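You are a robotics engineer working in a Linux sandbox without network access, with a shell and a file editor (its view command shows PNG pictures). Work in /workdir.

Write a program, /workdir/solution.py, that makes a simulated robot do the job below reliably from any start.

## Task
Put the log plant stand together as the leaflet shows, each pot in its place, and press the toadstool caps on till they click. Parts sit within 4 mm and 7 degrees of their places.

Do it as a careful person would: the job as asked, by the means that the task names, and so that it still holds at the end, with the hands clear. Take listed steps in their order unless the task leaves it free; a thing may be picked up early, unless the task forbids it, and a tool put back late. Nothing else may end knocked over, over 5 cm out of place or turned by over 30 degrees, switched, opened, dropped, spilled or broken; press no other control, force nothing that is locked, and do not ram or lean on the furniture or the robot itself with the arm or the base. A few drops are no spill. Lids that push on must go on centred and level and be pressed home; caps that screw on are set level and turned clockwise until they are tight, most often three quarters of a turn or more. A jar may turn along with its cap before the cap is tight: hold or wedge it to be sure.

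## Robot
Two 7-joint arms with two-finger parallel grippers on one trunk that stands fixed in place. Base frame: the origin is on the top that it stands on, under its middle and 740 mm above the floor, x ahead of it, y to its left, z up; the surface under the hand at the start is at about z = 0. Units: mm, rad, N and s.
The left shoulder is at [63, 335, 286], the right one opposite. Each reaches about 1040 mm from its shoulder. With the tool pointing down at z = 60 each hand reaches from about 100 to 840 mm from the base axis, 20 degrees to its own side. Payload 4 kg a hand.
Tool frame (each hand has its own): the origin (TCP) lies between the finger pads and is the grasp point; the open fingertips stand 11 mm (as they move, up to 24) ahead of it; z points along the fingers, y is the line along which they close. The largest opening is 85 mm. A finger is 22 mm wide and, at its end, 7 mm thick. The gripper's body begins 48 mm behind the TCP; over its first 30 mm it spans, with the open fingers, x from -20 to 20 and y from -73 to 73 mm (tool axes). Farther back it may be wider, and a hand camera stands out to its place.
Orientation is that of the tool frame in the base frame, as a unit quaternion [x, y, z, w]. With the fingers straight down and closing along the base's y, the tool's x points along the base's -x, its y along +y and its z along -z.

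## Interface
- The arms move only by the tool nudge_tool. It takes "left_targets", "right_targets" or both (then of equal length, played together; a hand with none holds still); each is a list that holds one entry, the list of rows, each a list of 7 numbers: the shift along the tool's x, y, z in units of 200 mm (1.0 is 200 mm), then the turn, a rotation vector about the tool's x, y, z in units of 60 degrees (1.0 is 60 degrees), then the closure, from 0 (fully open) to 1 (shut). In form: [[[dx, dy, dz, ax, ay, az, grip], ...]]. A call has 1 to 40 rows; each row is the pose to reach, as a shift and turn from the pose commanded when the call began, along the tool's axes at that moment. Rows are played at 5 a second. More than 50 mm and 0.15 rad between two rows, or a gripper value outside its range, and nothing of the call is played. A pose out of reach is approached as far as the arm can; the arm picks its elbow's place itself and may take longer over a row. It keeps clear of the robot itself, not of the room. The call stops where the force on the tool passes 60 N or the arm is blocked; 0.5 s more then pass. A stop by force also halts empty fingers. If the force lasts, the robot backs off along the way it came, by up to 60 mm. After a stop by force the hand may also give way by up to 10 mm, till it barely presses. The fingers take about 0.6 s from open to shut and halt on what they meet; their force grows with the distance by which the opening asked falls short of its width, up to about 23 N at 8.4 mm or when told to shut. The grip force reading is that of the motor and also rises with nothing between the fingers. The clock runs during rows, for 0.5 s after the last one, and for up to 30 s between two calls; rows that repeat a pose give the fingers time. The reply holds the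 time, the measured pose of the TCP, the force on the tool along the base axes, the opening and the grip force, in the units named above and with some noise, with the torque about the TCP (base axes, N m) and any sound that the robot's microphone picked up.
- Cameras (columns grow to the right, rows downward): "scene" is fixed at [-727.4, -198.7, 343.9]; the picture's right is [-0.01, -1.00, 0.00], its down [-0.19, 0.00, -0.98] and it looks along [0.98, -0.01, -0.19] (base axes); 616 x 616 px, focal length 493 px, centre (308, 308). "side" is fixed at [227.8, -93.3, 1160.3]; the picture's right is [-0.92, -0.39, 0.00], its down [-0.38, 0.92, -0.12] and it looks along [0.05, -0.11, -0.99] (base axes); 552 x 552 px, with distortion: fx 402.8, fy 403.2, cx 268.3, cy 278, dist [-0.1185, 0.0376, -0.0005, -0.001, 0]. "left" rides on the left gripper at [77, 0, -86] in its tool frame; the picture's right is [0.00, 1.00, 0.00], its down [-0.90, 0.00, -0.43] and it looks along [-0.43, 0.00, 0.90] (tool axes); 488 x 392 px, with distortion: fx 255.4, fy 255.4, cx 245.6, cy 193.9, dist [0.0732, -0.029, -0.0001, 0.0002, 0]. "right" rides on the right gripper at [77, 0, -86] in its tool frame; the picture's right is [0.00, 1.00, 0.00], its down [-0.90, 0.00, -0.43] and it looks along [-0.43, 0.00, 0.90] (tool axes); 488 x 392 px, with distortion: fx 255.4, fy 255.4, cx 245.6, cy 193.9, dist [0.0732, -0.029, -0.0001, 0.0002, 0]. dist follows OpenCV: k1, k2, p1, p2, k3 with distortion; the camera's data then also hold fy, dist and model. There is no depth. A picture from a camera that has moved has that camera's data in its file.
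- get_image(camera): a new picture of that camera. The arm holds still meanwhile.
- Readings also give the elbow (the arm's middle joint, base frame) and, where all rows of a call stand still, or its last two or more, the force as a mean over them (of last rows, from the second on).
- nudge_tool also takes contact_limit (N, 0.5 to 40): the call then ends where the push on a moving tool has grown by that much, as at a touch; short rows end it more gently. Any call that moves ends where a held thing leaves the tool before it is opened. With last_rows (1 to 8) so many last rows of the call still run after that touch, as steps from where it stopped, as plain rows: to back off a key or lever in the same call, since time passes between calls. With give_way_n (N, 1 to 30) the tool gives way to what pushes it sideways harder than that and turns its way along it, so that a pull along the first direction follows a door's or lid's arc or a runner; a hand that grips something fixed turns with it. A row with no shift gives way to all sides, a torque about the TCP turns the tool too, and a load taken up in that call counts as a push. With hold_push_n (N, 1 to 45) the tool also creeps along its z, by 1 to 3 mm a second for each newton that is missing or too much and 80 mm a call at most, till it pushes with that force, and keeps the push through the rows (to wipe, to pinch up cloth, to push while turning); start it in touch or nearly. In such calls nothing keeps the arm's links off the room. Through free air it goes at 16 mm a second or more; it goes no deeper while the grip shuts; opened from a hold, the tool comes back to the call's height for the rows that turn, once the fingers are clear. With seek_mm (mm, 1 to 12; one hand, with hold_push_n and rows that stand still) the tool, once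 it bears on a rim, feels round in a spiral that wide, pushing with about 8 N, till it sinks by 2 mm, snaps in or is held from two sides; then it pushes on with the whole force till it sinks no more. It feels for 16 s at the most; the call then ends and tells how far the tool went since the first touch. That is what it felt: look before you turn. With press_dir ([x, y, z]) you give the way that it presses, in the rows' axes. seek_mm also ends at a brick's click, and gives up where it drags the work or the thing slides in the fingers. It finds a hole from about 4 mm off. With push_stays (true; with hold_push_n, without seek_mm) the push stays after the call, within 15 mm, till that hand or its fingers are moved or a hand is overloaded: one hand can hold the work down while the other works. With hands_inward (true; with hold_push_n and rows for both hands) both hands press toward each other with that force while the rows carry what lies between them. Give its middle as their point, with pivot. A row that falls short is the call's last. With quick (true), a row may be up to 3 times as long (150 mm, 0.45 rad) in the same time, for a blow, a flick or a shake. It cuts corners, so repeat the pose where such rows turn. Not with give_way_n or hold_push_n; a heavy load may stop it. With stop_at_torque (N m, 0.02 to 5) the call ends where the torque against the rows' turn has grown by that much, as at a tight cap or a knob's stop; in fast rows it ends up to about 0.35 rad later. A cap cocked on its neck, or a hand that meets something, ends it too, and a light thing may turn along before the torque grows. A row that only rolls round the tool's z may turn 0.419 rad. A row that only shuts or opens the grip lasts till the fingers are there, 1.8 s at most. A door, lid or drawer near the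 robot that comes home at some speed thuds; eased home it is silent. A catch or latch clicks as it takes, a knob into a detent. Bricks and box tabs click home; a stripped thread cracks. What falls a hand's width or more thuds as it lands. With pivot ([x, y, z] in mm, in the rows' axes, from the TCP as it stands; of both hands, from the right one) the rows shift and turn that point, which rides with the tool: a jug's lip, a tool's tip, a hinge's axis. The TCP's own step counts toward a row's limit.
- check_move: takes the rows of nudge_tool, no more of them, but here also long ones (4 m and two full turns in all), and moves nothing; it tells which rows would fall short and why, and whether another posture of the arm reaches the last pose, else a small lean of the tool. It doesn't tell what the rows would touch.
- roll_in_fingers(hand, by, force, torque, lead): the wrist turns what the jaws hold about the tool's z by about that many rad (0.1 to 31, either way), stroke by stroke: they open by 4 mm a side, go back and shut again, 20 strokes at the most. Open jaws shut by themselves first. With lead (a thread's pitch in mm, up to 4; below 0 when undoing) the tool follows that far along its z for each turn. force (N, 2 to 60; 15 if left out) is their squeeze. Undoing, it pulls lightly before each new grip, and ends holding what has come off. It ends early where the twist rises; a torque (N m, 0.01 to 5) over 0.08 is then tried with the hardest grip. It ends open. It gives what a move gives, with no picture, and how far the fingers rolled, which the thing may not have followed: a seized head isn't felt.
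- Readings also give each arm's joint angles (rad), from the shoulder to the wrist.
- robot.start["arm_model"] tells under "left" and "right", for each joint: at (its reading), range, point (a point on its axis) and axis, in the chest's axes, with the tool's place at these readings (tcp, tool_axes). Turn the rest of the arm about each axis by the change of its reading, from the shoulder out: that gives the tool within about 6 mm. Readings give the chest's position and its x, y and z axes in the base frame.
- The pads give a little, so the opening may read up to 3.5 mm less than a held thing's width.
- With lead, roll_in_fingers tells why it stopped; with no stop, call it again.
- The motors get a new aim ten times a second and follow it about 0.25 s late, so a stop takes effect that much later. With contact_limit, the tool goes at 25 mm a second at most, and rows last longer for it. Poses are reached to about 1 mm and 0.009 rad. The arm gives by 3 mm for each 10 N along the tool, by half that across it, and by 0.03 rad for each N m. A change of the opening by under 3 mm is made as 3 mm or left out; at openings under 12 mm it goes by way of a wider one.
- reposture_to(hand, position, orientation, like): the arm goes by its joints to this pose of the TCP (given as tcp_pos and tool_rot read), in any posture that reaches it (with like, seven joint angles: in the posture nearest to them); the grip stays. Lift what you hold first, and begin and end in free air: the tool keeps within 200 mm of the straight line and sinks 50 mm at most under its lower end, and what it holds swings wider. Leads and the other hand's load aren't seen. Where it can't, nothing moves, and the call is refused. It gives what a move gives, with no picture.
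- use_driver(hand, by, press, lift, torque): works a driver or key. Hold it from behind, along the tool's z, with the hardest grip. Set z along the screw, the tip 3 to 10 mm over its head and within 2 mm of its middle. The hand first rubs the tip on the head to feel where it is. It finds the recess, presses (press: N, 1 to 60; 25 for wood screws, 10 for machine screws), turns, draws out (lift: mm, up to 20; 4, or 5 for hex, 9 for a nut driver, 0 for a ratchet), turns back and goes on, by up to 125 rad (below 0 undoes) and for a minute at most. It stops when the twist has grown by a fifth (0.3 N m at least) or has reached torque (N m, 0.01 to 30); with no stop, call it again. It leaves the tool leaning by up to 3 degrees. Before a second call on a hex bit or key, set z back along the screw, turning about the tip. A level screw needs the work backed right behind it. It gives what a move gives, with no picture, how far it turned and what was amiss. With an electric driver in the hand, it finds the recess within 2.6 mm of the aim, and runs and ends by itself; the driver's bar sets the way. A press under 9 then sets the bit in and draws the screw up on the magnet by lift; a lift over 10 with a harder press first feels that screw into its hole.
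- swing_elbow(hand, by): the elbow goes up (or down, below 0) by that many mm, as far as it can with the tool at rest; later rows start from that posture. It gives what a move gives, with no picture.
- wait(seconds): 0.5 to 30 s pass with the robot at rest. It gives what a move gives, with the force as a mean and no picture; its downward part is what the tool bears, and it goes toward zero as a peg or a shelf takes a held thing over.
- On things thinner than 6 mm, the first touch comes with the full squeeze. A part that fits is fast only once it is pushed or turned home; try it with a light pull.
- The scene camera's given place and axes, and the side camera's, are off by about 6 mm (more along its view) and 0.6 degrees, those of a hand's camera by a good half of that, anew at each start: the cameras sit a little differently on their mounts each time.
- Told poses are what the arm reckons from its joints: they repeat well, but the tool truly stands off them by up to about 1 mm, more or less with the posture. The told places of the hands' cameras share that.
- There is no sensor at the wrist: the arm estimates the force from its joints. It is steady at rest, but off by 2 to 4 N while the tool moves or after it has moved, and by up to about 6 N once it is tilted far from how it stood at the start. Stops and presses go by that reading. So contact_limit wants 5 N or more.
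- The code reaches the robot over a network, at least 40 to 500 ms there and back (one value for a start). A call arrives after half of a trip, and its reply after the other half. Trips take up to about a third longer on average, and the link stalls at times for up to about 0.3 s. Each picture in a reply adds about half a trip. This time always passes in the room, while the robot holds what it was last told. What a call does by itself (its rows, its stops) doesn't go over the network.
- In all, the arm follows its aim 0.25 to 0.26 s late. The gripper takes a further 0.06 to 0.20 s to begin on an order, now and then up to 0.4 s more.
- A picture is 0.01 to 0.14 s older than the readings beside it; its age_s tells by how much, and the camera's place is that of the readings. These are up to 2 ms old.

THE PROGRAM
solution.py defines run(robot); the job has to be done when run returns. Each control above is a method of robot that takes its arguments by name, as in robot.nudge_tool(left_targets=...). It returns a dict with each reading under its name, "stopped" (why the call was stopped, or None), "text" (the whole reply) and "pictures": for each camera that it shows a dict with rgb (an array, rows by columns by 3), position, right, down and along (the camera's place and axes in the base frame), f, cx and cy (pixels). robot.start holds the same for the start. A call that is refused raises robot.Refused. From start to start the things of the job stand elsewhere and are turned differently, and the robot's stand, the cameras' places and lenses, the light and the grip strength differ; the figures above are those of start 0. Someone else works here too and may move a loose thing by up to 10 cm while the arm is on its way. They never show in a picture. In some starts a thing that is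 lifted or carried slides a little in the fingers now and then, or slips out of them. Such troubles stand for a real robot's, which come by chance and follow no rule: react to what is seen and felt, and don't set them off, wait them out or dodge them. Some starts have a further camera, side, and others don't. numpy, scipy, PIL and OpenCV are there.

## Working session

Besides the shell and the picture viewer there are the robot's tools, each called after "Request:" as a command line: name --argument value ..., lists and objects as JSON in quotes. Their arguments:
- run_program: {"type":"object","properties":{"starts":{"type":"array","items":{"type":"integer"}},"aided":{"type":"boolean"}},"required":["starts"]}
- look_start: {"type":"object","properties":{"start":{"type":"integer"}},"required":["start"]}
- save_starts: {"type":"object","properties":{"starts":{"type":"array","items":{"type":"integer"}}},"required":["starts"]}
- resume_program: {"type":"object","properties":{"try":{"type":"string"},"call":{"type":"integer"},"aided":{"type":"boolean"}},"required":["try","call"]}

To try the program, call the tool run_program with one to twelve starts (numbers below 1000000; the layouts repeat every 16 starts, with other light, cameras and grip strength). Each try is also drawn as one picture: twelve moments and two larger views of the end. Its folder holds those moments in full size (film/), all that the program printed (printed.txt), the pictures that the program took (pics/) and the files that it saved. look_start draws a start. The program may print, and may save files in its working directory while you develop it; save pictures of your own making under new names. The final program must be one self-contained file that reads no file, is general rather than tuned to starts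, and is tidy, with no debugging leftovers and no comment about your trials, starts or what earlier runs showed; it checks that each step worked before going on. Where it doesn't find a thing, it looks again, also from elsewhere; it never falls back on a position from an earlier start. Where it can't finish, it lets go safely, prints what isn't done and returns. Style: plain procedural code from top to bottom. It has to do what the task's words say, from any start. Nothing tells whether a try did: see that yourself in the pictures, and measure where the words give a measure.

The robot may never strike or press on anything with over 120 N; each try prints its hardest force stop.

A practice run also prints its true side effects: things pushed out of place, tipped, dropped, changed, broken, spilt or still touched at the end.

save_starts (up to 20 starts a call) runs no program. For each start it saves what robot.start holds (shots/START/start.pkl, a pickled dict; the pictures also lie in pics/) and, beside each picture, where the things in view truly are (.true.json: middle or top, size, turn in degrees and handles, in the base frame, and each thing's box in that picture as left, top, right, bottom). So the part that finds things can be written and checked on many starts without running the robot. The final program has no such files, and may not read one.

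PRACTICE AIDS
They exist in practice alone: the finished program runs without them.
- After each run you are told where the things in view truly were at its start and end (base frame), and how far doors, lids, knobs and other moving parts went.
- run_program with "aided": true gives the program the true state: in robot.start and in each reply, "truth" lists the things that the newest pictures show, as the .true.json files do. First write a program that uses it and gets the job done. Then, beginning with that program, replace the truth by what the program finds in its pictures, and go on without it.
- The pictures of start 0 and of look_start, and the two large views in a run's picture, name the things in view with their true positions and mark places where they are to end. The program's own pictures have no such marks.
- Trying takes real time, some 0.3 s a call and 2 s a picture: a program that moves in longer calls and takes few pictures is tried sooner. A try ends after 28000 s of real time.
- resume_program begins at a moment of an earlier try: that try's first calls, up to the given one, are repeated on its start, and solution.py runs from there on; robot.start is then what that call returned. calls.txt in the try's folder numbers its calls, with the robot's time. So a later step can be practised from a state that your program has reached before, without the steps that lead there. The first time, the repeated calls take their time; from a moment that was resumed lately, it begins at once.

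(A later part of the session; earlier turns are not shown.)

```bash
cd /workdir && cat src/p3b_model.py src/p3c_room.py src/p3d_parts.py src/p4_plan.py
```

```text
# ---------------------------------------------------------------- how the parts look

def make_model(profile):
    """Points on a part's faces and rims, its profile's slopes, and a mask of its inside by radius and height."""
    corners = np.array([(0, 0)] + [corner[:2] for corner in profile], float)
    runs = np.diff(corners, axis=0)
    normals = unit(runs[:, ::-1] * [1, -1])
    faces, rims, slopes = [], [], []
    for i, (_, _, colour) in enumerate(profile):
        length = np.linalg.norm(runs[i])
        count = int(np.ceil(length / 2.5))
        crisp = colour not in ("soil", "leaf")
        for r, z in corners[i] + runs[i] * (np.arange(count)[:, None] + 0.5) / count:
            out = ring(max(3, int(r * 1.8)), len(faces))
            area = 2 * np.pi * r * length / count / len(out)
            faces += [(*(r * o + z * UP), *(normals[i, 0] * o + normals[i, 1] * UP), area, list(COLOURS).index(colour)) for o in out]
            slopes += [(r, z, *normals[i])] * crisp
        r, z = corners[i + 1]
        if r > 0 and crisp:
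            sharp = normals[i] @ normals[i + 1] < 0.8 or colour != profile[i + 1][2]
            rims += [(*(r * o + z * UP), *np.cross(UP, o), *(normals[i, 0] * o + normals[i, 1] * UP),
                      *(normals[i + 1, 0] * o + normals[i + 1, 1] * UP), sharp) for o in ring(int(r * 2.5))]
    solid = cv2.fillPoly(np.zeros((500, 130), np.uint8), [np.int32(corners * 4)], 1)
    solid = cv2.erode(solid, np.ones((5, 5), np.uint8)) * (np.arange(500) > 2)[:, None]
    faces = np.random.default_rng(0).permutation(np.array(faces))
    return SimpleNamespace(faces=faces, rims=np.array(rims), slopes=np.array(slopes), solid=np.float32(solid))


def ring(count, phase=0.0):
    angles = phase + np.arange(count) * 2 * np.pi / count
    return np.column_stack([np.cos(angles), np.sin(angles), 0 * angles])


def frames_of(axes):
    """Rotations whose third columns are these axes."""
    first = unit(np.cross(axes, np.where(np.abs(axes[..., 2:]) > 0.7, [0.0, 1.0, 0.0], UP)))
    return np.stack([first, np.cross(axes, first), axes], -1)


def in_sight(model, points, eye):
    """Which of these points of a part the part itself doesn't hide from the eye; all in the part's frame."""
    way = points[:, None] + unit(eye - points)[:, None] * np.geomspace(1.5, 60, 14)[:, None]
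    return pick(model.solid, 4 * np.stack([np.hypot(way[..., 0], way[..., 1]), way[..., 2]], -1)).max(1) < 0.5


def outlines(model, eye):
    """Points on the edges that a part shows to the eye, and the way that each edge runs; in the part's frame."""
    r, z, out, up = model.slopes.T
    cosine = (out * r - up * (eye[2] - z)) / (out * np.hypot(*eye[:2]) + 1e-9)
    below, above = (np.sum(model.rims[:, k:k + 3] * (eye - model.rims[:, :3]), 1) > 0 for k in (6, 9))
    edges = [model.rims[(below != above) | (below & (model.rims[:, 12] > 0)), :6]]
    for sign in (1, -1):
        angle = np.arctan2(eye[1], eye[0]) + sign * np.arccos(np.clip(cosine, -1, 1))
        points = np.column_stack([r * np.cos(angle), r * np.sin(angle), z])
        normals = np.column_stack([out * np.cos(angle), out * np.sin(angle), up])
        edges.append(np.hstack([points, unit(np.cross(normals, eye - points))])[np.abs(cosine) < 1])
    edges = np.vstack(edges)
    edges = edges[in_sight(model, edges[:, :3], eye)]
    return edges[:, :3], edges[:, 3:]


def middle_of(part):
    return part.foot + part.axis * SHAPES[part.kind]["height"] / 2


def looks_of(job, part, view, mask):
    """The edges and patches of colour that the view should show of the part, and the share of it in sight."""
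    model, frame = job.models[part.kind], frames_of(part.axis)
    eye = (view.eye - part.foot) @ frame
    points, runs = outlines(model, eye)
    points, runs = part.foot + points @ frame.T, runs @ frame.T
    pixels = project(view, points)
    clear = pick(mask, pixels) > 0.9
    runs = unit(project(view, points + runs) - pixels)[clear]
    faces = model.faces[:500]
    areas = faces[:, 6] * np.sum(faces[:, 3:6] * unit(eye - faces[:, :3]), 1)
    shown = np.flatnonzero(areas > 0)[:200]
    shown = shown[in_sight(model, faces[shown, :3], eye)]
    patches = part.foot + faces[shown, :3] @ frame.T
    weights = areas[shown] / areas[shown].sum() * (pick(mask, project(view, patches)) > 0.9)
    return SimpleNamespace(view=view, points=np.vstack([points[clear], patches]), runs=runs, weights=weights,
                           colours=faces[shown, 7].astype(int), share=weights.sum(), edge_count=len(points))


def agreement(looks, middle, moves):
    """How well the picture's edges and colours agree with these looks, after each small shift and turn."""
    view, count = looks.view, len(looks.runs)
    points = looks.points + moves[:, None, :3] + np.cross(moves[:, None, 3:], looks.points - middle)
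    pixels = project(view, points)
    xx, xy, yy = np.moveaxis(pick(view.edges, pixels[:, :count]), -1, 0)
    x, y = looks.runs.T
    along = np.maximum(xx * x * x + 2 * xy * x * y + yy * y * y, 0)
    edges = (np.sqrt(np.maximum(xx + yy - along, 0)) - np.sqrt(along)).sum(1) / looks.edge_count
    colours = sum(pick(view.colours[c], pixels[:, count:][:, looks.colours == c]) @ looks.weights[looks.colours == c]
                  for c in np.unique(looks.colours))
    return edges, colours


def fit_part(job, part, views, masks, freedom, rounds=6):
    """The pose near the part's own that best fits the views; freedom's rows are its likely shifts and turns."""
    part = SimpleNamespace(kind=part.kind, foot=part.foot, axis=part.axis, place=None)
    freedom = np.array(freedom, float)
    moved = np.zeros(len(freedom))
    for reach in list(np.geomspace(1.2, 0.15 / np.abs(freedom[:, :3]).max(), rounds)) + [0]:
        looks = [looks_of(job, part, view, mask) for view, mask in zip(views, masks)]
        looks = [one for one in looks if one.share > 0.25]
        part.seen = sum(one.share for one in looks)
        part.edges = part.colours = 0.0
        if not looks:
            break
        tries = job.random.normal(0, reach, (50 * len(freedom) + 20 if reach else 1, len(freedom)))
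        tries[0] = 0
        middle = middle_of(part)
        edges, colours = np.sum([agreement(one, middle, tries @ freedom) for one in looks], 0) / part.seen
        best = np.argmax(edges + colours - 0.02 * np.sum((moved + tries) ** 2, 1))
        moved += tries[best]
        shift, turn = np.split(tries[best] @ freedom, 2)
        part.axis = Rotation.from_rotvec(turn).apply(part.axis)
        part.foot = middle + shift - part.axis * SHAPES[part.kind]["height"] / 2
        part.edges, part.colours = edges[best], colours[best]
    return part


def on_the_flat(spread):
    return spread * np.eye(6)[:2]


# ---------------------------------------------------------------- finding the leaflet, the wall and the slab

def search_flat(job, score, middle, spread, count, size):
    """The pose (x, y, yaw) that scores best, and its score: many are tried, and the best are varied ever less."""
    poses = np.array(middle) + np.array(spread) * job.random.uniform(-1, 1, (count, 3))
    for step, keep in zip((20, 14, 9, 6, 4, 2, 0), (120, 60, 30, 15, 8, 4, 1)):
        scores = np.concatenate([score(some.T[..., None]) for some in np.array_split(poses, len(poses) // 500 + 1)])
        best = poses[np.argsort(-scores)[:keep]]
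        poses = np.vstack([best, np.repeat(best, 20, 0) + job.random.normal(0, step, (20 * keep, 3)) * [1, 1, 1 / size]])
    return best[0], scores.max()


def darkness_of(view):
    return -np.log(cv2.GaussianBlur(view.rgb[..., 2], (0, 0), (0.008 if view.hand else 0.012) * view.focal[0]) + 15)


def search_leaflet(job, views, middle, spread, count):
    """The leaflet's pose within this range, or None if the views don't show it."""
    across, up = (a.ravel() for a in np.meshgrid(np.arange(-202, 205, 15), np.arange(8, 305, 15)))
    printed = np.max([dark * np.clip((1 - np.hypot((across - u) / a, (up - v) / b)) * min(a, b) / 12 + 0.5, 0, 1)
                      for u, v, a, b, dark in DRAWINGS], 0)
    maps = [np.dstack([darkness_of(view), view.free]) for view in views]

    def score(poses):
        points = np.float32(on_table(poses, np.column_stack([across, up / 2 - 100]), 0.866 * up))
        total = 0
        for view, image in zip(views, maps):
            dark, free = np.moveaxis(pick(image, project(view, points)), -1, 0)
            free = free > 0.999
            shown = free.sum(1, keepdims=True) + 1e-6
            a, b = ((v - (v * free).sum(1, keepdims=True) / shown) * free for v in (dark, printed))
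            likeness = (a * b).sum(1) / np.sqrt(((a * a).sum(1) + 1) * ((b * b).sum(1) + 1))
            total += likeness * np.abs(likeness) * shown[:, 0] / len(up)
        return total

    pose, best = search_flat(job, score, middle, spread, count, 170)
    return pose if best > 0.3 else None


def find_wall(job, views):
    """The line, behind the leaflet, where the light table top meets the dark wall."""
    along = np.arange(-800, 800, 10.0)
    guess = np.append(on_table(job.leaflet, (0, 120))[:2], job.leaflet[2])
    maps = [np.dstack([darkness_of(view), mask_of(job, view)]) for view in views]

    def score(poses):
        total = -np.abs(in_frame(guess, on_table(poses, (0, 0)))[:, 0]).sum(1) / 4 - 60 * np.abs(poses[2, :, 0] - guess[2])
        for view, image in zip(views, maps):
            front, back = (pick(image, project(view, on_table(poses, np.column_stack([along, 0 * along + y])))) for y in (-9, 9))
            free = np.minimum(front[..., 1], back[..., 1]) > 0.999
            total += (np.clip(back[..., 0] - front[..., 0], 0, 1.3) * free).sum(1) * (1 if view.hand else 0.5)
        return total

    return search_flat(job, score, guess, (30, 30, 0.08), 600, 600)[0]


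def slab_outline():
    """Points round the slab's pale face, and the outward way at each."""
    radius = CubicSpline(np.arange(0, 361, 10), SLAB_RADII + SLAB_RADII[:1], bc_type="periodic")
    points = radius(np.arange(144) * 2.5)[:, None] * ring(144)[:, :2]
    return points, unit(np.roll(points, -1, 0) - np.roll(points, 1, 0))[:, ::-1] * [1, -1]


def search_slab(job, views, middle, spread):
    """Roughly where the slab lies within this area; None if the views don't show it."""
    points, outward = slab_outline()
    spots = np.vstack([points[::6] - 7 * outward[::6], points[3::6] + 14 * outward[3::6], points[::18] / 2,
                       SLAB_LEAF + 4 * ring(4)[:, :2]])
    weights = np.repeat([[1, 0], [-0.6, 0], [1, 0], [0, 2]], [24, 24, 8, 4], 0)
    maps = [np.dstack([view.colours[list(COLOURS).index(name)] * mask_of(job, view) for name in ("tan", "moss")]) for view in views]

    def score(poses):
        placed = on_table(poses, spots, SLAB_TOP)
        return sum((pick(image, project(view, placed)) * weights).sum((1, 2)) for view, image in zip(views, maps))

    pose, best = search_flat(job, score, (*middle, 0), (spread, spread, np.pi), int(spread ** 2 / 25) + 2000, 40)
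    return pose if best > 22 else None


def slab_edges(view, mask, slab, reach):
    """The outline's points at which the wood's edge shows within reach, how far out, and how many are in sight."""
    points, outward = slab_outline()
    steps = np.arange(-reach - 2, reach + 2.1, 0.25)
    pixels = project(view, on_table(slab, points[:, None] + steps[:, None] * outward[:, None], SLAB_TOP))
    warmth, in_view = pick(view.warmth, pixels), pick(mask, pixels).min(1) > 0.99
    drop, steps = warmth[:, :-8] - warmth[:, 8:], steps[4:-4]
    steepest = steps[drop.argmax(1)]
    weights = np.maximum(drop - drop.max(1, keepdims=True) / 2, 0) * (np.abs(steps - steepest[:, None]) < 2.5)
    found = in_view & (np.abs(steepest) < reach + 1) & (drop.max(1) > 0.06)
    return points[found], outward[found], (weights @ steps)[found] / weights[found].sum(1), in_view.sum()


def fit_slab(job, views, slab, doubt, calibrate=False):
    """Fits the slab's outline to the views, from a pose that may be off by doubt.

    With calibrate, the cameras' mounts are fitted too, and a small error in the arm's pose at each view.
    Gives the pose, and for each view the number of points in sight and the share of them that fit."""
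    masks = [mask_of(job, view) for view in views]
    spreads = np.concatenate([[doubt, doubt, doubt / 100], np.repeat([3.5, 0.0075] * 2 + [0.5, 0.0015] * len(views), 3) * calibrate])
    state = np.zeros(len(spreads))
    nudges = np.diag([0.1, 0.1, 0.001] + [0.1] * 3 + [0.001] * 3)
    for reach in np.geomspace(max(2.5 * doubt, 3), 2, 20 if calibrate else 7):
        rows, misses, fits = [np.eye(len(state))], [-state], []
        change = state * spreads
        for i, (view, mask) in enumerate(zip(views, masks)):
            shared, own = 3 + 6 * HANDS.index(view.hand) + np.arange(6), 15 + 6 * i + np.arange(6)
            pose, mount = slab + change[:3], job.arms[view.hand].mount * (not calibrate) + change[shared] + change[own]
            points, outward, off, count = slab_edges(remount(view, mount), mask, pose, reach)
            at, across, along = (project(view, on_table(pose, points + way, SLAB_TOP)) for way in (0, outward, outward[:, ::-1] * [1, -1]))
            normal = unit(along - at)[:, ::-1] * [1, -1]
            miss = off * np.sum((across - at) * normal, 1)
            slopes = [np.sum((project(remount(view, mount + d[3:]), on_table(pose + d[:3], points, SLAB_TOP)) - at) * normal, 1) / d.sum()
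                      for d in nudges]
            row = np.zeros((len(points), len(state)))
            row[:, np.concatenate([[0, 1, 2], shared, own])] = np.column_stack(slopes + slopes[3:])
            weight = 1 / (0.8 * np.hypot(1, off / (0.25 * reach)))
            rows.append(row * spreads * weight[:, None])
            misses.append(miss * weight)
            fits.append((count, np.sum(np.abs(off) < 1) / max(count, 1), np.abs(state[own]).max()))
            remount(view, mount)
        state += np.linalg.lstsq(np.vstack(rows), np.concatenate(misses), rcond=None)[0]
    change = state * spreads
    counts, shares, strains = np.array(fits).T
    return SimpleNamespace(pose=slab + change[:3], mounts=change[3:15].reshape(2, 6), counts=counts, shares=shares, strains=strains)


# ---------------------------------------------------------------- finding the parts

def make_part(kind, foot, axis=UP, place=None):
    return SimpleNamespace(kind=kind, foot=foot, axis=axis, place=place)


def foot_height(kind, axis):
    """How high the middle of a part's foot is above the surface on which the part rests with this axis."""
    radii, heights = np.array([corner[:2] for corner in SHAPES[kind]["profile"]]).T
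    return np.max(radii * np.hypot(*axis[:2]) - heights * axis[2])


def rest_axes(kind):
    """The ways in which a fallen part may come to lie."""
    axes = []
    for tilt in np.radians(SHAPES[kind]["rests"]):
        axes += list(np.sin(tilt) * ring(1 if tilt > 3 else 16) + np.cos(tilt) * UP)
    return axes


def colour_votes(job, kind, views, masks, feet, axis):
    """How well the views' colours agree with a part that has its foot at each of these places."""
    faces, frame = job.models[kind].faces[:90], frames_of(axis)
    colours = faces[:, 7].astype(int)
    votes, seen = np.zeros(len(feet)), np.zeros(len(feet))
    for view, mask in zip(views, masks):
        which = np.flatnonzero(pick(mask, project(view, feet + axis * SHAPES[kind]["height"] / 2)) > 0)
        areas = np.maximum(unit(view.eye - feet[which]) @ frame @ faces[:, 3:6].T, 0) * faces[:, 6]
        pixels = project(view, feet[which, None] + faces[:, :3] @ frame.T)
        weights = areas / areas.sum(1, keepdims=True) * pick(mask, pixels)
        seen[which] += weights.sum(1)
        for c in np.unique(colours):
            votes[which] += np.sum(pick(view.colours[c], pixels[:, colours == c]) * weights[:, colours == c], 1)
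    return (votes - 0.3) / (seen + 0.3)


def likely_places(job, kind, views, masks, cells, axes):
    """Parts of this kind, at the places among these cells where the colours speak for one, the likeliest first."""
    faces = job.models[kind].faces
    telling = faces[faces[:, 7] != list(COLOURS).index("white")]
    key = np.average(telling[:, 2], weights=telling[:, 6])
    hints = [np.dstack([cv2.dilate(view.colours[np.unique(telling[:, 7]).astype(int)].max(0), np.ones((5, 5))) * mask, mask])
             for view, mask in zip(views, masks)]
    floors = cells + np.where(to_slab(job, cells + SLAB_TOP / 2 * UP) < 0, SLAB_TOP, 0)[:, None] * UP
    found, hinted = [], {}
    for axis in axes:
        height = round(foot_height(kind, axis) + key * axis[2], 1)
        if height not in hinted:
            hint, seen = sum(pick(image, project(view, floors + height * UP)) for view, image in zip(views, hints)).T
            hinted[height] = floors[hint > 0.1 * seen + 0.1] + height * UP
        feet = hinted[height] - key * axis
        votes = colour_votes(job, kind, views, masks, feet, axis)
        found += [(votes[i], make_part(kind, feet[i], axis)) for i in np.argsort(-votes)[:600] if votes[i] > -0.35]
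    places = []
    for _, part in sorted(found, key=lambda one: -one[0]):
        if all(np.linalg.norm(middle_of(part) - middle_of(other)) > 1.3 * SHAPES[kind]["radius"] for other in places):
            places.append(part)
    return places


def resting_freedom(part, spread):
    """The shifts and turns that a part's pose may be off by while it rests on something."""
    if abs(part.axis[2]) > 0.99:
        return on_the_flat(spread)
    across = unit(np.cross(UP, part.axis))
    return np.vstack([on_the_flat(spread), [0, 0, 0.3 * spread, 0, 0, 0], [0, 0, 0, *(0.04 * spread * UP)], [0, 0, 0, *(0.02 * spread * across)]])


def refit(job, part, views, freedom):
    """Fits a part to the three views that show it best."""
    middle = middle_of(part)
    views = [view for view in views if pick(view.free, project(view, middle[None]))[0] > 0.9]
    views = sorted(views, key=lambda view: np.linalg.norm(view.eye - middle))[:3]
    return fit_part(job, part, views, [mask_of(job, view, part) for view in views], freedom)


# ---------------------------------------------------------------- choosing grips

def open_gap(kind):
    return SHAPES[kind]["width"] + 18


def grip_positions(part, tools):
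    """Where the TCP stands when the fingers, turned like this, hold the part."""
    shape = SHAPES[part.kind]
    lean = np.sqrt(np.maximum(1 - tools[:, 2, 2:] ** 2, 0))
    pinch = part.foot + (shape["grip"] + 6 + 9 * lean) * UP
    return pinch - (tip_ahead(shape["width"]) - 6) * tools[:, :, 2]


def approaches(job, arm, positions, tools, balls, held_balls, but):
    """Ways straight down to these poses: each has the posture at its top, its pose, its height and a cost."""
    gaps = np.min([hand_clearance(job, positions + h * UP, tools, balls, but, table=False) for h in (0, 15, 35, 60, 90)], 0)
    lifts = np.zeros(len(positions))
    for lift in (90, 125, 165, 210):
        going_on = (lifts == 0) & (gaps > 0)
        if going_on.any():
            top = hand_clearance(job, positions[going_on] + lift * UP, tools[going_on], held_balls, but, table=False)
            gaps[going_on] = np.minimum(gaps[going_on], top)
            lifts[going_on] = np.where((top > 18) | (lift == 210), lift, 0)
    usable = np.flatnonzero(gaps > 0)
    tops, which = postures(arm, positions[usable] + lifts[usable, None] * UP, tools[usable])
    which = usable[which]
    q, gap, room = tops, gaps[which], joint_room(arm, tops)
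    for share in (1, 0.66, 0.33, -0.05):
        if not len(q):
            break
        q, reached = follow(arm, q, positions[which] + share * lifts[which, None] * UP, tools[which], 3)
        room = np.minimum(room, joint_room(arm, q))
        gap = np.minimum(gap, arm_clearance(job, arm, q, balls, alone=True))
        good = reached & (room > 0.07) & (gap > 0) & (np.abs(q[:, 3]) > 0.3)
        q, tops, which, gap, room = q[good], tops[good], which[good], gap[good], room[good]
    cost = 6 * np.exp(-gap / 7) + 10 * np.maximum(0.3 - room, 0) + lifts[which] / 150
    return SimpleNamespace(tops=tops, bottoms=q, positions=positions[which], tools=tools[which], lifts=lifts[which], cost=cost)


def in_hand(part, position, tool):
    return SimpleNamespace(kind=part.kind, foot=(part.foot - position) @ tool, axis=part.axis @ tool)


def ways_to_set(job, arm, held, foot, but):
    """Ways to stand the held part upright with its foot at this place."""
    upright = Rotation.align_vectors([UP], [tool_down(0.0) @ held.axis])[0].as_matrix() @ tool_down(0.0)
    tools = about_z(YAWS) @ upright
    width = SHAPES[held.kind]["width"]
    return approaches(job, arm, foot - tools @ held.foot, tools, hand_balls(open_gap(held.kind)), hand_balls(width, held), but)


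def plan_carry(job, part, foot, under):
    """The best grips by which one hand can take the part and stand it at foot, the best first."""
    plans = []
    for tilt in TILTS:
        for arm in job.arms.values():
            tools = tool_down(YAWS, np.full(len(YAWS), tilt))
            positions = grip_positions(part, tools)
            held = in_hand(part, positions[0], tools[0])
            take = approaches(job, arm, positions, tools, hand_balls(open_gap(part.kind)),
                              hand_balls(SHAPES[part.kind]["width"], held), [part])
            if not len(take.cost):
                continue
            put = ways_to_set(job, arm, held, foot, under + [part])
            if not len(put.cost):
                continue
            onward = (joint_distance(take.tops[:, None], put.tops) + put.cost).min(1)
            cost = take.cost + 0.6 * joint_distance(take.tops, arm.q) + onward + 4 * abs(tilt)
            for i in np.argsort(cost)[:3]:
                plans.append(SimpleNamespace(cost=cost[i], arm=arm, top=take.tops[i], bottom=take.bottoms[i],
                                             tool=take.tools[i], lift=take.lifts[i], tilt=tilt))
        if plans and min(p.cost for p in plans) < 4.5 and tilt <= 0:
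            break
    return sorted(plans, key=lambda p: p.cost)
```

```bash
cd /workdir && cat dev/aid.py dev/e7.py dev/data.py dev/s1.py dev/s2.py dev/l2.py dev/f3.py dev/world.py dev/common.py dev/v1.py
```

```text
import pickle,time
KIND={'toadstool stalk':'stalk','toadstool cap':'cap','log saucer':'saucer'}
LOG=[]
class Spy:
    def __init__(s,robot): s.r=robot; s.start=robot.start; s.Refused=robot.Refused; s.last=robot.start; s.truth=robot.start.get('truth'); s.n=0
    def __getattr__(s,name):
        f=getattr(s.r,name)
        def call(**kw):
            s.n+=1
            try: r=f(**kw)
            except s.Refused as e:
                print('REFUSED',s.n,name,e); raise
            if r.get('truth'): s.truth=r['truth']
            if 'time_s' in r:
                s.last=r
                h=kw.get('hand') or ('left' if 'left_targets' in kw else 'right')
                extra=[l for l in r['text'].split('\n') if not l.startswith(('time_s','left_','right_','chest','left joints','right joints'))]
                opt={k:v for k,v in kw.items() if k not in('left_targets','right_targets','hand','position','orientation','like')}
                dq=np.abs(np.array(kw['like'])-r[h+'_joint angles']).max().round(2) if 'like' in kw else ''
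                print(' ',s.n,name[:5],h[0],r['time_s'],r[h+'_tcp_pos'],'F',r[h+'_ft_force'],'T',r[h+'_wrist_torque'],'gap',r[h+'_finger_gap'],r[h+'_finger_force'],dq,opt or '',extra or '')
            elif name=='check_move': print(' ',s.n,'check',r['text'])
            return r
        return call
def aided_job(robot):
    robot=Spy(robot); s=robot.start
    job=SimpleNamespace(robot=robot,arms={h:make_arm(s,h) for h in HANDS},parts=[],unseen_height=0,random=np.random.default_rng(0))
    take_readings(job,s)
    for a in job.arms.values(): a.aim,a.aim_rot=a.position,a.rot
    for t in s['truth']:
        c=t['centre']; k=KIND.get(t['name'],t['name'])
        if k=='plant stand leaflet':
            job.leaflet=np.array([c[0],c[1],np.radians(t['yaw'])]); a=np.radians(-45 if abs(t['yaw']+45)<10 else -90)
            job.wall=np.array([c[0]-120*np.sin(a),c[1]+120*np.cos(a),a])
        elif 'slab' in k: job.slab=np.array([c[0],c[1],np.radians(t['yaw'])])
        elif k in SHAPES: job.parts.append(SimpleNamespace(kind=k,foot=np.array([c[0],c[1],0.]),axis=UP.copy(),place=None))
    return job
def snap(job,cam,tag=''):
    r=job.robot.get_image(camera=cam); p=r['pictures'][cam]
    LOG.append(dict(pic=p,cam=cam,tag=tag,read={k:v for k,v in job.robot.last.items() if k not in('pictures','truth','arm_model')},truth=r.get('truth')))
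    return r
def dump(): pickle.dump(LOG,open('log.pkl','wb'))
def refresh(job,cam,tag):
    r=snap(job,cam,tag)
    for t in r['truth']:
        k=KIND.get(t['name'],t['name']); c=np.array(t['centre'])
        if 'slab' in k: job.slab=np.array([c[0],c[1],np.radians(t['yaw'])])
        elif k in SHAPES:
            p=min([p for p in job.parts if p.kind==k],key=lambda p:np.linalg.norm(p.foot[:2]-c[:2]) if p.foot is not None else 30)
            if p.foot is not None and p.place is None and t['foot_top_z'][0]<2 and np.linalg.norm(p.foot[:2]-c[:2])>1: print('MOVED',k,p.foot,c); p.foot=np.array([c[0],c[1],0])
    return r['truth']
def refresh_slab(job,cam,tag):
    for t in snap(job,cam,tag)['truth']:
        if 'slab' in t['name']: job.slab=np.array([*t['centre'][:2],np.radians(t['yaw'])])
def things(job,kind):
    out={}
    for cam in ['scene','left','right']+(['side'] if 'side' in job.robot.start['pictures'] else []):
        for t in snap(job,cam,'after drop')['truth']:
            if KIND.get(t['name'],t['name'])==kind: out[tuple(t['centre'])]=t
    return list(out.values())
def one(job,kind,peg,z):
        under=[p for p in job.parts if p.place==peg]+[job.slab]
        best=None
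        for part in [p for p in job.parts if p.kind==kind and p.place is None and p.foot is not None and not getattr(p,'bad',0)]:
            pl=plan_carry(job,part,on_table(job.slab,PEGS[peg],z),under)
            if pl and (best is None or pl[0].cost<best[0].cost): best=(pl[0],part)
        if best is None: return False
        plan,part=best; arm=plan.arm
        print('STEP',kind,peg,arm.hand,np.degrees(plan.tilt).round(),plan.cost.round(1))
        travel(job,arm,plan.top,[plan.bottom])
        slide(job,arm,closure=closure_for(open_gap(kind)))
        refresh(job,arm.hand,kind+' hover')
        pos=grip_positions(part,plan.tool[None])[0]
        slide(job,arm,pos+plan.lift*UP); slide(job,arm,pos+15*UP); slide(job,arm,pos,step=10)
        refresh(job,arm.hand,kind+' open')
        if np.linalg.norm(grip_positions(part,plan.tool[None])[0]-pos)>2:
            slide(job,arm,pos+plan.lift*UP); return one(job,kind,peg,z)
        slide(job,arm,closure=1)
        print('GAP',kind,arm.gap); refresh(job,arm.hand,kind+' shut')
        arm.held=in_hand(part,arm.position,arm.rot); part.foot=None
        try:
            r=slide(job,arm,pos+plan.lift*UP)
            if r['stopped']: raise Setback(r['stopped'])
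            dest=on_table(job.slab,PEGS[peg],z)
            put=ways_to_set(job,arm,arm.held,dest,under); i=np.argmin(put.cost+joint_distance(put.tops,arm.q))
            travel(job,arm,put.tops[i],[put.bottoms[i]])
            T=refresh(job,arm.hand,kind+' held')
            if not is_holding(arm): raise Setback('empty')
            for t in T:
                if KIND.get(t['name'],t['name'])==kind and t['foot_top_z'][0]>z+40 and np.linalg.norm(t['centre']-arm.position)<110:
                    d=(np.array(t['centre'])-arm.position)@arm.rot-(arm.held.foot+arm.held.axis*SHAPES[kind]['height']/2)
                    print('INHAND',kind,d.round(1),t['tilt'])
                    if np.linalg.norm(d)>2: arm.held.foot=arm.held.foot+d
            tool=put.tools[i]; pos=on_table(job.slab,PEGS[peg],z)-tool@arm.held.foot
            depth={'stalk':16,'cap':8,'saucer':9}.get(kind,16 if 'log' in kind else 8)
            r=slide(job,arm,pos+(depth+6)*UP,tool)
            if r['stopped']: raise Setback(r['stopped'])
        except Setback as e:
            print('DROP',kind,e,arm.position)
            arm.held=None; job.robot.wait(seconds=3); slide(job,arm,arm.aim+40*UP,closure=0)
            part.bad=1
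            for t in things(job,kind):
                if all(p.foot is None or np.linalg.norm(p.foot[:2]-t['centre'][:2])>5 for p in job.parts if p.kind==kind):
                    print('DROP landed',t,in_frame(job.slab,np.array(t['centre'])).round())
                    part.foot=np.array([*t['centre'][:2],t['foot_top_z'][0]])
                    if t['tilt']<5: part.bad=0
            return one(job,kind,peg,z)
        refresh(job,arm.hand,kind+' over')
        slide(job,arm,pos-6*UP,step=4,contact_limit=6)
        print('TOUCH',kind,(arm.position-pos).round(1))
        dirn=(-UP@arm.aim_rot).tolist()
        if (arm.position-pos)[2]>3:
            r=slide(job,arm,dwell=10,hold_push_n=10,seek_mm=4,press_dir=dirn)
            print('SEEK',(arm.position-pos).round(1),[l for l in r['text'].split('\n') if not l.startswith(('time_s','left_','right_','chest'))])
        if kind=='cap':
            for N in (12,16,20,25,30):
                r=slide(job,arm,dwell=6,hold_push_n=N,press_dir=dirn)
                print('PRESS',N,(arm.position-pos).round(1),arm.gap,'snap' in r['text'])
                if 'snap' in r['text']: break
        slide(job,arm,closure=closure_for(open_gap(kind)),dwell=2)
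        arm.held=None; part.foot=on_table(job.slab,PEGS[peg],z); part.place=peg
        slide(job,arm,pos+put.lifts[i]*UP,tool)
        T=refresh(job,arm.hand,kind+' after')
        print('RESULT',kind,peg,[(in_frame(job.slab,np.array(t['centre'])).round(1),t['tilt'],t['foot_top_z']) for t in T if KIND.get(t['name'],t['name'])==kind and np.linalg.norm(t['centre'][:2]-part.foot[:2])<30])
        return True
def run(robot):
    job=aided_job(robot); failed=set()
    job.unseen_height=130; keep=job.parts; job.parts=[]
    flat=tool_down(YAWS,0*YAWS)
    for x,y in [(0,-420),(-300,-300),(-300,-540),(0,-600),(300,-540),(300,-300),(450,-420),(-430,-420)]:
        arm=look_from(job,job.arms.values(),on_table(job.wall,(x,y)),flat,380)
        if arm is None: print('FAILED view',x,y); continue
        refresh_slab(job,arm.hand,'survey')
    job.unseen_height=0; job.parts=keep
    for arm in job.arms.values():
        for k,h in enumerate((300,300,300,170,170,170)):
            y0=np.arctan2(-arm.rot[1,0],-arm.rot[0,0]) if k==0 else y0
            yaws=y0+np.radians([0,120,240,240,120,0][k]+np.array([0,-15,15,-30,30]))
            if look_from(job,[arm],on_table(job.slab,(0,0),27),tool_down(yaws,0*yaws),h) is None: print('FAILED cal',arm.hand,k); continue
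            refresh(job,arm.hand,'cal')
    for n,(kind,peg,z) in enumerate(STEPS):
        if peg in failed: continue
        try:
            if not one(job,kind,peg,z): failed.add(peg); print('FAILED',kind,peg)
        except Setback as e: print('FAILED',kind,peg,e); failed.add(peg)
    dump(); print('\n'*3000)
import sys; sys.path.insert(0,'/workdir/dev')
from world import *
from scipy.spatial.transform import Rotation
from scipy.optimize import least_squares
NS=types.SimpleNamespace
def log(run): return pickle.load(open(f'/workdir/runs/{run}/log.pkl','rb'))
def slab_truth(e):
    for t in e['truth'] or []:
        if 'slab' in t['name']: return np.array([*t['centre'][:2],np.radians(t['yaw'])])
RUNS=['009_start%d'%n for n in (0,1,5,6,7,8)]
import os
CAL=pickle.load(open('/workdir/dev/cal3.pkl','rb')) if os.path.exists('/workdir/dev/cal3.pkl') else pickle.load(open('/workdir/dev/outline2.pkl','rb'))['cal']
def white(L,cam):
    out=[]
    for e in [e for e in L if e['cam']==cam][:12]:
        im=cv2.GaussianBlur(e['pic']['rgb'].astype(np.float32),(0,0),1.5)[:215]
        l=np.log(im+4); f=np.stack([l.mean(-1),l[...,0]-l[...,1],(l[...,0]+l[...,1])/2-l[...,2]],-1).reshape(-1,3)
        m=(np.abs(f[:,1])<0.15)&(np.abs(f[:,2]-0.05)<0.22)&(f[:,0]>4.2)
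        if m.any(): out.append(np.median(im.reshape(-1,3)[m],0))
    return np.median(out,0)
def true_parts(S,e):
    out=[]
    for t in e['truth'] or []:
        k=KIND.get(t['name'],t['name'])
        if k in S.SHAPES and t['tilt']<3:
            out.append(NS(kind=k,foot=np.array([*t['centre'][:2],t['foot_top_z'][0]]),axis=S.UP.copy(),place=None))
    return out
def job_for(S,run):
    n=int(run.split('start')[1])%16
    job=true_job(S,n); job.random=np.random.default_rng(0)
    job.models={k:S.make_model(v['profile']) for k,v in S.SHAPES.items()}
    return job
def whites(S,L): return {c:S.table_colour([S.make_view(e['pic']) for e in L[:20] if e['cam']==c]) for c in S.HANDS}
def view_of(S,job,e,W,mounts=None):
    v=S.make_view(e['pic']); S.take_readings(job,e['read']); a=job.arms[e['cam']]; v.told_eye=a.position+a.rot@S.CAMERA_AT
    S.remount(v,mounts[e['cam']] if mounts else np.zeros(6))
    S.take_readings(job,e['read']); S.develop(v,W[e['cam']]); S.mask_robot(job,v); v.cam=v.hand=e['cam']; return v
def draw(S,job,im,v,p,col=(0,255,255),Z=1):
    fr=S.frames_of(p.axis); pts,_=S.outlines(job.models[p.kind],(v.eye-p.foot)@fr)
    for q in (S.project(v,pts@fr.T+p.foot)+0.5)*Z-0.5:
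        if np.abs(q).max()<3000: cv2.circle(im,tuple(np.int32(q*16)),8*Z,col,-1,cv2.LINE_AA,4)
from data import *
import time
S=build(); np.set_printoptions(linewidth=200,suppress=True,precision=2)
sf=S.search_flat
def spy(job,score,*a):
    r=sf(job,score,*a); spy.best=r[1]; spy.score=score; return r
S.search_flat=spy
NEW={}
for run in RUNS:
    L=log(run); job=job_for(S,run); W=whites(S,L); truth=job.slab; parts=job.parts; job.parts=[]
    V=[view_of(S,job,e,W) for e in L if e['tag']=='survey']; C=[view_of(S,job,e,W) for e in L if e['tag']=='cal']
    t=time.time(); p=S.search_slab(job,V,S.on_table(job.wall,(0,-420))[:2],450); b=spy.best
    d=(p-truth)*[1,1,57.3]; d[2]=(d[2]+180)%360-180
    print(run,d,round(b),'flip',spy.score((p+[0,0,np.pi])[:,None,None]),round(time.time()-t,1))
    t=time.time(); f=S.fit_slab(job,V+C,p,6,True); d=(f.pose-truth)*[1,1,57.3]; d[2]=(d[2]+180)%360-180
    print('  ',d,f.mounts[0]/[1,1,1,.003,.003,.003],f.mounts[1]/[1,1,1,.003,.003,.003],round(time.time()-t,1))
    print('  ',' '*18,CAL[run][1]['left']/[1,1,1,.003,.003,.003],CAL[run][1]['right']/[1,1,1,.003,.003,.003])
    print('  ',f.counts.astype(int),'\n  ',f.shares,'\n  ',f.strains.round(1))
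    NEW[run]=(f.pose,dict(left=f.mounts[0],right=f.mounts[1])); continue
    w=S.find_wall(job,V); print('   wall',S.in_frame(job.wall,np.append(w[:2],0))[:2].round(),np.degrees(w[2]).round(1),round(spy.best))
    q=S.search_leaflet(job,V,job.leaflet+[8,5,.03],(25,25,.1),300); print('   leaflet',(q-job.leaflet)*[1,1,57.3],spy.best)
pickle.dump(NEW,open('cal3.pkl','wb'))
from data import *
import time
S=build(); np.set_printoptions(linewidth=200,suppress=True,precision=2)
for run in RUNS:
    L=log(run); job=job_for(S,run); W=whites(S,L); T=job.parts; job.parts=[]; job.slab=CAL[run][0]
    V=[view_of(S,job,e,W,CAL[run][1]) for e in L if e['tag'] in('survey',)]
    M=[S.mask_of(job,v) for v in V]
    for v,m in zip(V,M): S.blot(v,m,np.vstack([S.on_table(job.slab,S.slab_outline()[0]*1.08,z) for z in (0,27)]))
    cells=S.on_table(job.wall,np.mgrid[-560:560:5,-790:-30:5].reshape(2,-1).T); t=time.time()
    print(run)
    for kind in S.SHAPES:
        P=S.likely_places(job,kind,V,M,cells[S.to_slab(job,cells+5*S.UP)>0],[S.UP]); out=[]
        for p in P[:6]:
            f=S.refit(job,p,V,S.on_the_flat(4)); q=min(T,key=lambda q:np.linalg.norm(q.foot-f.foot)); d=np.linalg.norm(q.foot-f.foot)
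            if f.edges+f.colours>0.45 or (q.kind==kind and d<15): out.append('%s%s %.0f (%.2f %.2f %.1f)'%('*' if q.kind==kind and d<15 else '',q.kind[:3]+q.kind[-1] if d<30 else '?',d,f.edges,f.colours,f.seen))
        print('  %-10s'%kind,len(P),' | '.join(out))
    print(time.time()-t)
from data import *
import time
S=build()
src=open('/tmp/S_build.py').read()
sf=S.search_flat
def spy(*a):
    r=sf(*a); spy.best=r[1]; return r
S.search_flat=spy
for n in range(16):
    job=true_job(S,n); s=load(n); job.random=np.random.default_rng(int(sys.argv[1])); S.take_readings(job,s); job.parts=[]
    V=[]
    for c in ('scene','left','right'):
        v=S.make_view(s['pictures'][c]); v.hand=c if c in S.HANDS else None; S.mask_robot(job,v); V.append(v)
    t=time.time(); L,W=job.leaflet,job.wall
    A=((450,0,-np.pi/2),(350,600,np.pi/2),20000); job.leaflet=S.search_leaflet(job,V,*A); b=spy.best; t1=time.time()
    if job.leaflet is None: print(n,'none',b); continue
    w=S.find_wall(job,V)
    for v in V: v.free=S.mask_of(job,v)
    wb=spy.best; S.search_leaflet(job,V,*A); fb=spy.best; spy.best=wb
    print(n,'false',round(fb,2),((job.leaflet-L)*[1,1,57.3]).round(1),round(b,2),'wall',S.in_frame(W,np.append(w[:2],0))[:2].round(),np.degrees(w[2]).round(1),round(spy.best),round(t1-t,1),round(time.time()-t1,1))
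from data import *
import time,collections
S=build(); R=collections.defaultdict(list); rng=np.random.default_rng(1); H=collections.defaultdict(list)
for run in RUNS:
    L=log(run); job=job_for(S,run); W=whites(S,L); ref=None
    for i,e in enumerate(L):
        stage=e['tag'].split(' ')[-1]; kind=' '.join(e['tag'].split(' ')[:-1])
        if stage not in ('hover','open','after','shut','held','over'): continue
        v=view_of(S,job,e,W,CAL[run][1]); arm=job.arms[e['cam']]; A=true_parts(S,e)
        P=[p for p in A if p.kind==kind]
        if not P: continue
        p=min(P,key=lambda p:np.linalg.norm(p.foot-arm.position-[0,0,-100*(stage in('hover','after'))]))
        if np.linalg.norm(p.foot[:2]-arm.position[:2])>(45 if stage=='hover' else 60): continue
        k=kind.split(' ')[-1] if 'log' in kind else kind; one=np.ones_like(v.free)
        if stage=='shut':
            f=S.fit_part(job,p,[v],[one],S.on_the_flat(2)); ref=(S.in_hand(f,arm.position,arm.rot),(f.foot-p.foot)@arm.rot,kind); R[k,stage].append([f.edges,f.colours,np.linalg.norm(f.foot-p.foot)])
        elif stage in('held','over'):
            if ref is None or ref[2]!=kind: continue
            q=NS(kind=kind,foot=arm.position+arm.rot@ref[0].foot+rng.choice([0,3,8])*S.UP,axis=arm.rot@ref[0].axis)
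            f=S.fit_part(job,q,[v],[one],[[0,0,8,0,0,0]]); d=f.foot[2]-(arm.position+arm.rot@ref[0].foot)[2]; H[k].append(d); R[k,'held'].append([f.edges,f.colours,abs(d)])
            if abs(d)>1.5: print(run,i,e['tag'],round(d,1),'truth',round(p.foot[2]-(arm.position+arm.rot@ref[0].foot)[2],1))
        else:
            f=S.fit_part(job,p,[v],[v.free],S.on_the_flat(4)); R[k,stage].append([f.edges,f.colours,np.linalg.norm(f.foot-p.foot)])
            for _ in range(3):
                a=rng.uniform(0,6.28); q=NS(kind=kind,foot=p.foot+(S.SHAPES[kind]['radius']*2+15)*np.array([np.cos(a),np.sin(a),0]),axis=S.UP)
                if stage!='after' and min(np.linalg.norm(q.foot[:2]-o.foot[:2]) for o in A)>45:
                    f=S.fit_part(job,q,[v],[v.free],S.on_the_flat(4))
                    if f.seen>0.5: R[k,'absent'].append([f.edges,f.colours,0])
np.set_printoptions(linewidth=200,suppress=True,precision=2)
for k in sorted(R):
    a=np.array(R[k]); a=np.c_[a,a[:,0]+a[:,1]]; print('%-20s'%' '.join(k),'%3d'%len(a),'edges',np.percentile(a[:,0],[0,50,100]),'col',np.percentile(a[:,1],[0,50,100]),'sum',np.percentile(a[:,3],[0,50,100]),'err',a[:,2].max().round(1))
import sys; sys.path.insert(0,'/workdir/dev')
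from common import *
import glob,types
def build(files=None):
    src=''.join(open(f).read() for f in sorted(files or glob.glob('/workdir/src/p*.py')))
    m=types.ModuleType('S'); open('/tmp/S_build.py','w').write(src); exec(compile(src,'/tmp/S_build.py','exec'),m.__dict__); return m
KIND={'toadstool stalk':'stalk','toadstool cap':'cap','log saucer':'saucer'}
def true_job(S,n):
    s=load(n); T=truth(n); NS=types.SimpleNamespace
    job=NS(arms={h:S.make_arm(s,h) for h in S.HANDS},parts=[],unseen_height=0)
    for h,a in job.arms.items(): a.q=np.array(s[h+'_joint angles'])
    for t in T:
        c=t['centre']; k=KIND.get(t['name'],t['name'])
        if 'leaflet' in k:
            job.leaflet=np.array([c[0],c[1],np.radians(t['yaw'])]); a=np.radians(-45 if abs(t['yaw']+45)<10 else -90)
            job.wall=np.array([c[0]-120*np.sin(a),c[1]+120*np.cos(a),a])
        elif 'slab' in k: job.slab=np.array([c[0],c[1],np.radians(t['yaw'])])
        elif k in S.SHAPES: job.parts.append(NS(kind=k,foot=np.array([c[0],c[1],0.]),axis=S.UP.copy(),place=None))
    return job
import pickle,json,glob,numpy as np,cv2,sys
sys.path.insert(0,'/workdir/dev'); sys.path.insert(0,'/workdir')
from mont import sheet
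def load(n): return pickle.load(open(f'/workdir/shots/{n}/start.pkl','rb'))
def truth(n):
    T={}
    for f in glob.glob(f'/workdir/shots/{n}/pics/*.true.json'):
        for t in json.load(open(f))['things']:
            T[(t['name'],tuple(t['centre']))]=t
    return list(T.values())
def proj(p,P):
    P=np.asarray(P,float); d=P-np.asarray(p['position'])
    x=d@np.asarray(p['right']); y=d@np.asarray(p['down']); z=d@np.asarray(p['along'])
    x=x/z;y=y/z
    if p.get('dist') is not None:
        k1,k2,p1,p2,k3=p['dist']; r2=x*x+y*y; s=1+k1*r2+k2*r2*r2+k3*r2**3
        x,y=x*s+2*p1*x*y+p2*(r2+2*x*x),y*s+p1*(r2+2*y*y)+2*p2*x*y
    return np.stack([p['f']*x+p['cx'],p.get('fy',p['f'])*y+p['cy']],-1)
import sys; sys.path.insert(0,'/workdir/dev')
from common import *
L=pickle.load(open(sys.argv[1]+'/log.pkl','rb'))
idx=eval(sys.argv[2])
ims=[]
for i in idx:
    im=L[i]['pic']['rgb'].copy(); cv2.putText(im,f"{i} {L[i]['cam']} {L[i]['tag']}",(5,18),0,0.6,(255,255,0),2); ims.append(im)
sheet(ims,int(sys.argv[3]) if len(sys.argv)>3 else 4,'/workdir/view/v.png')
print(len(L))
```

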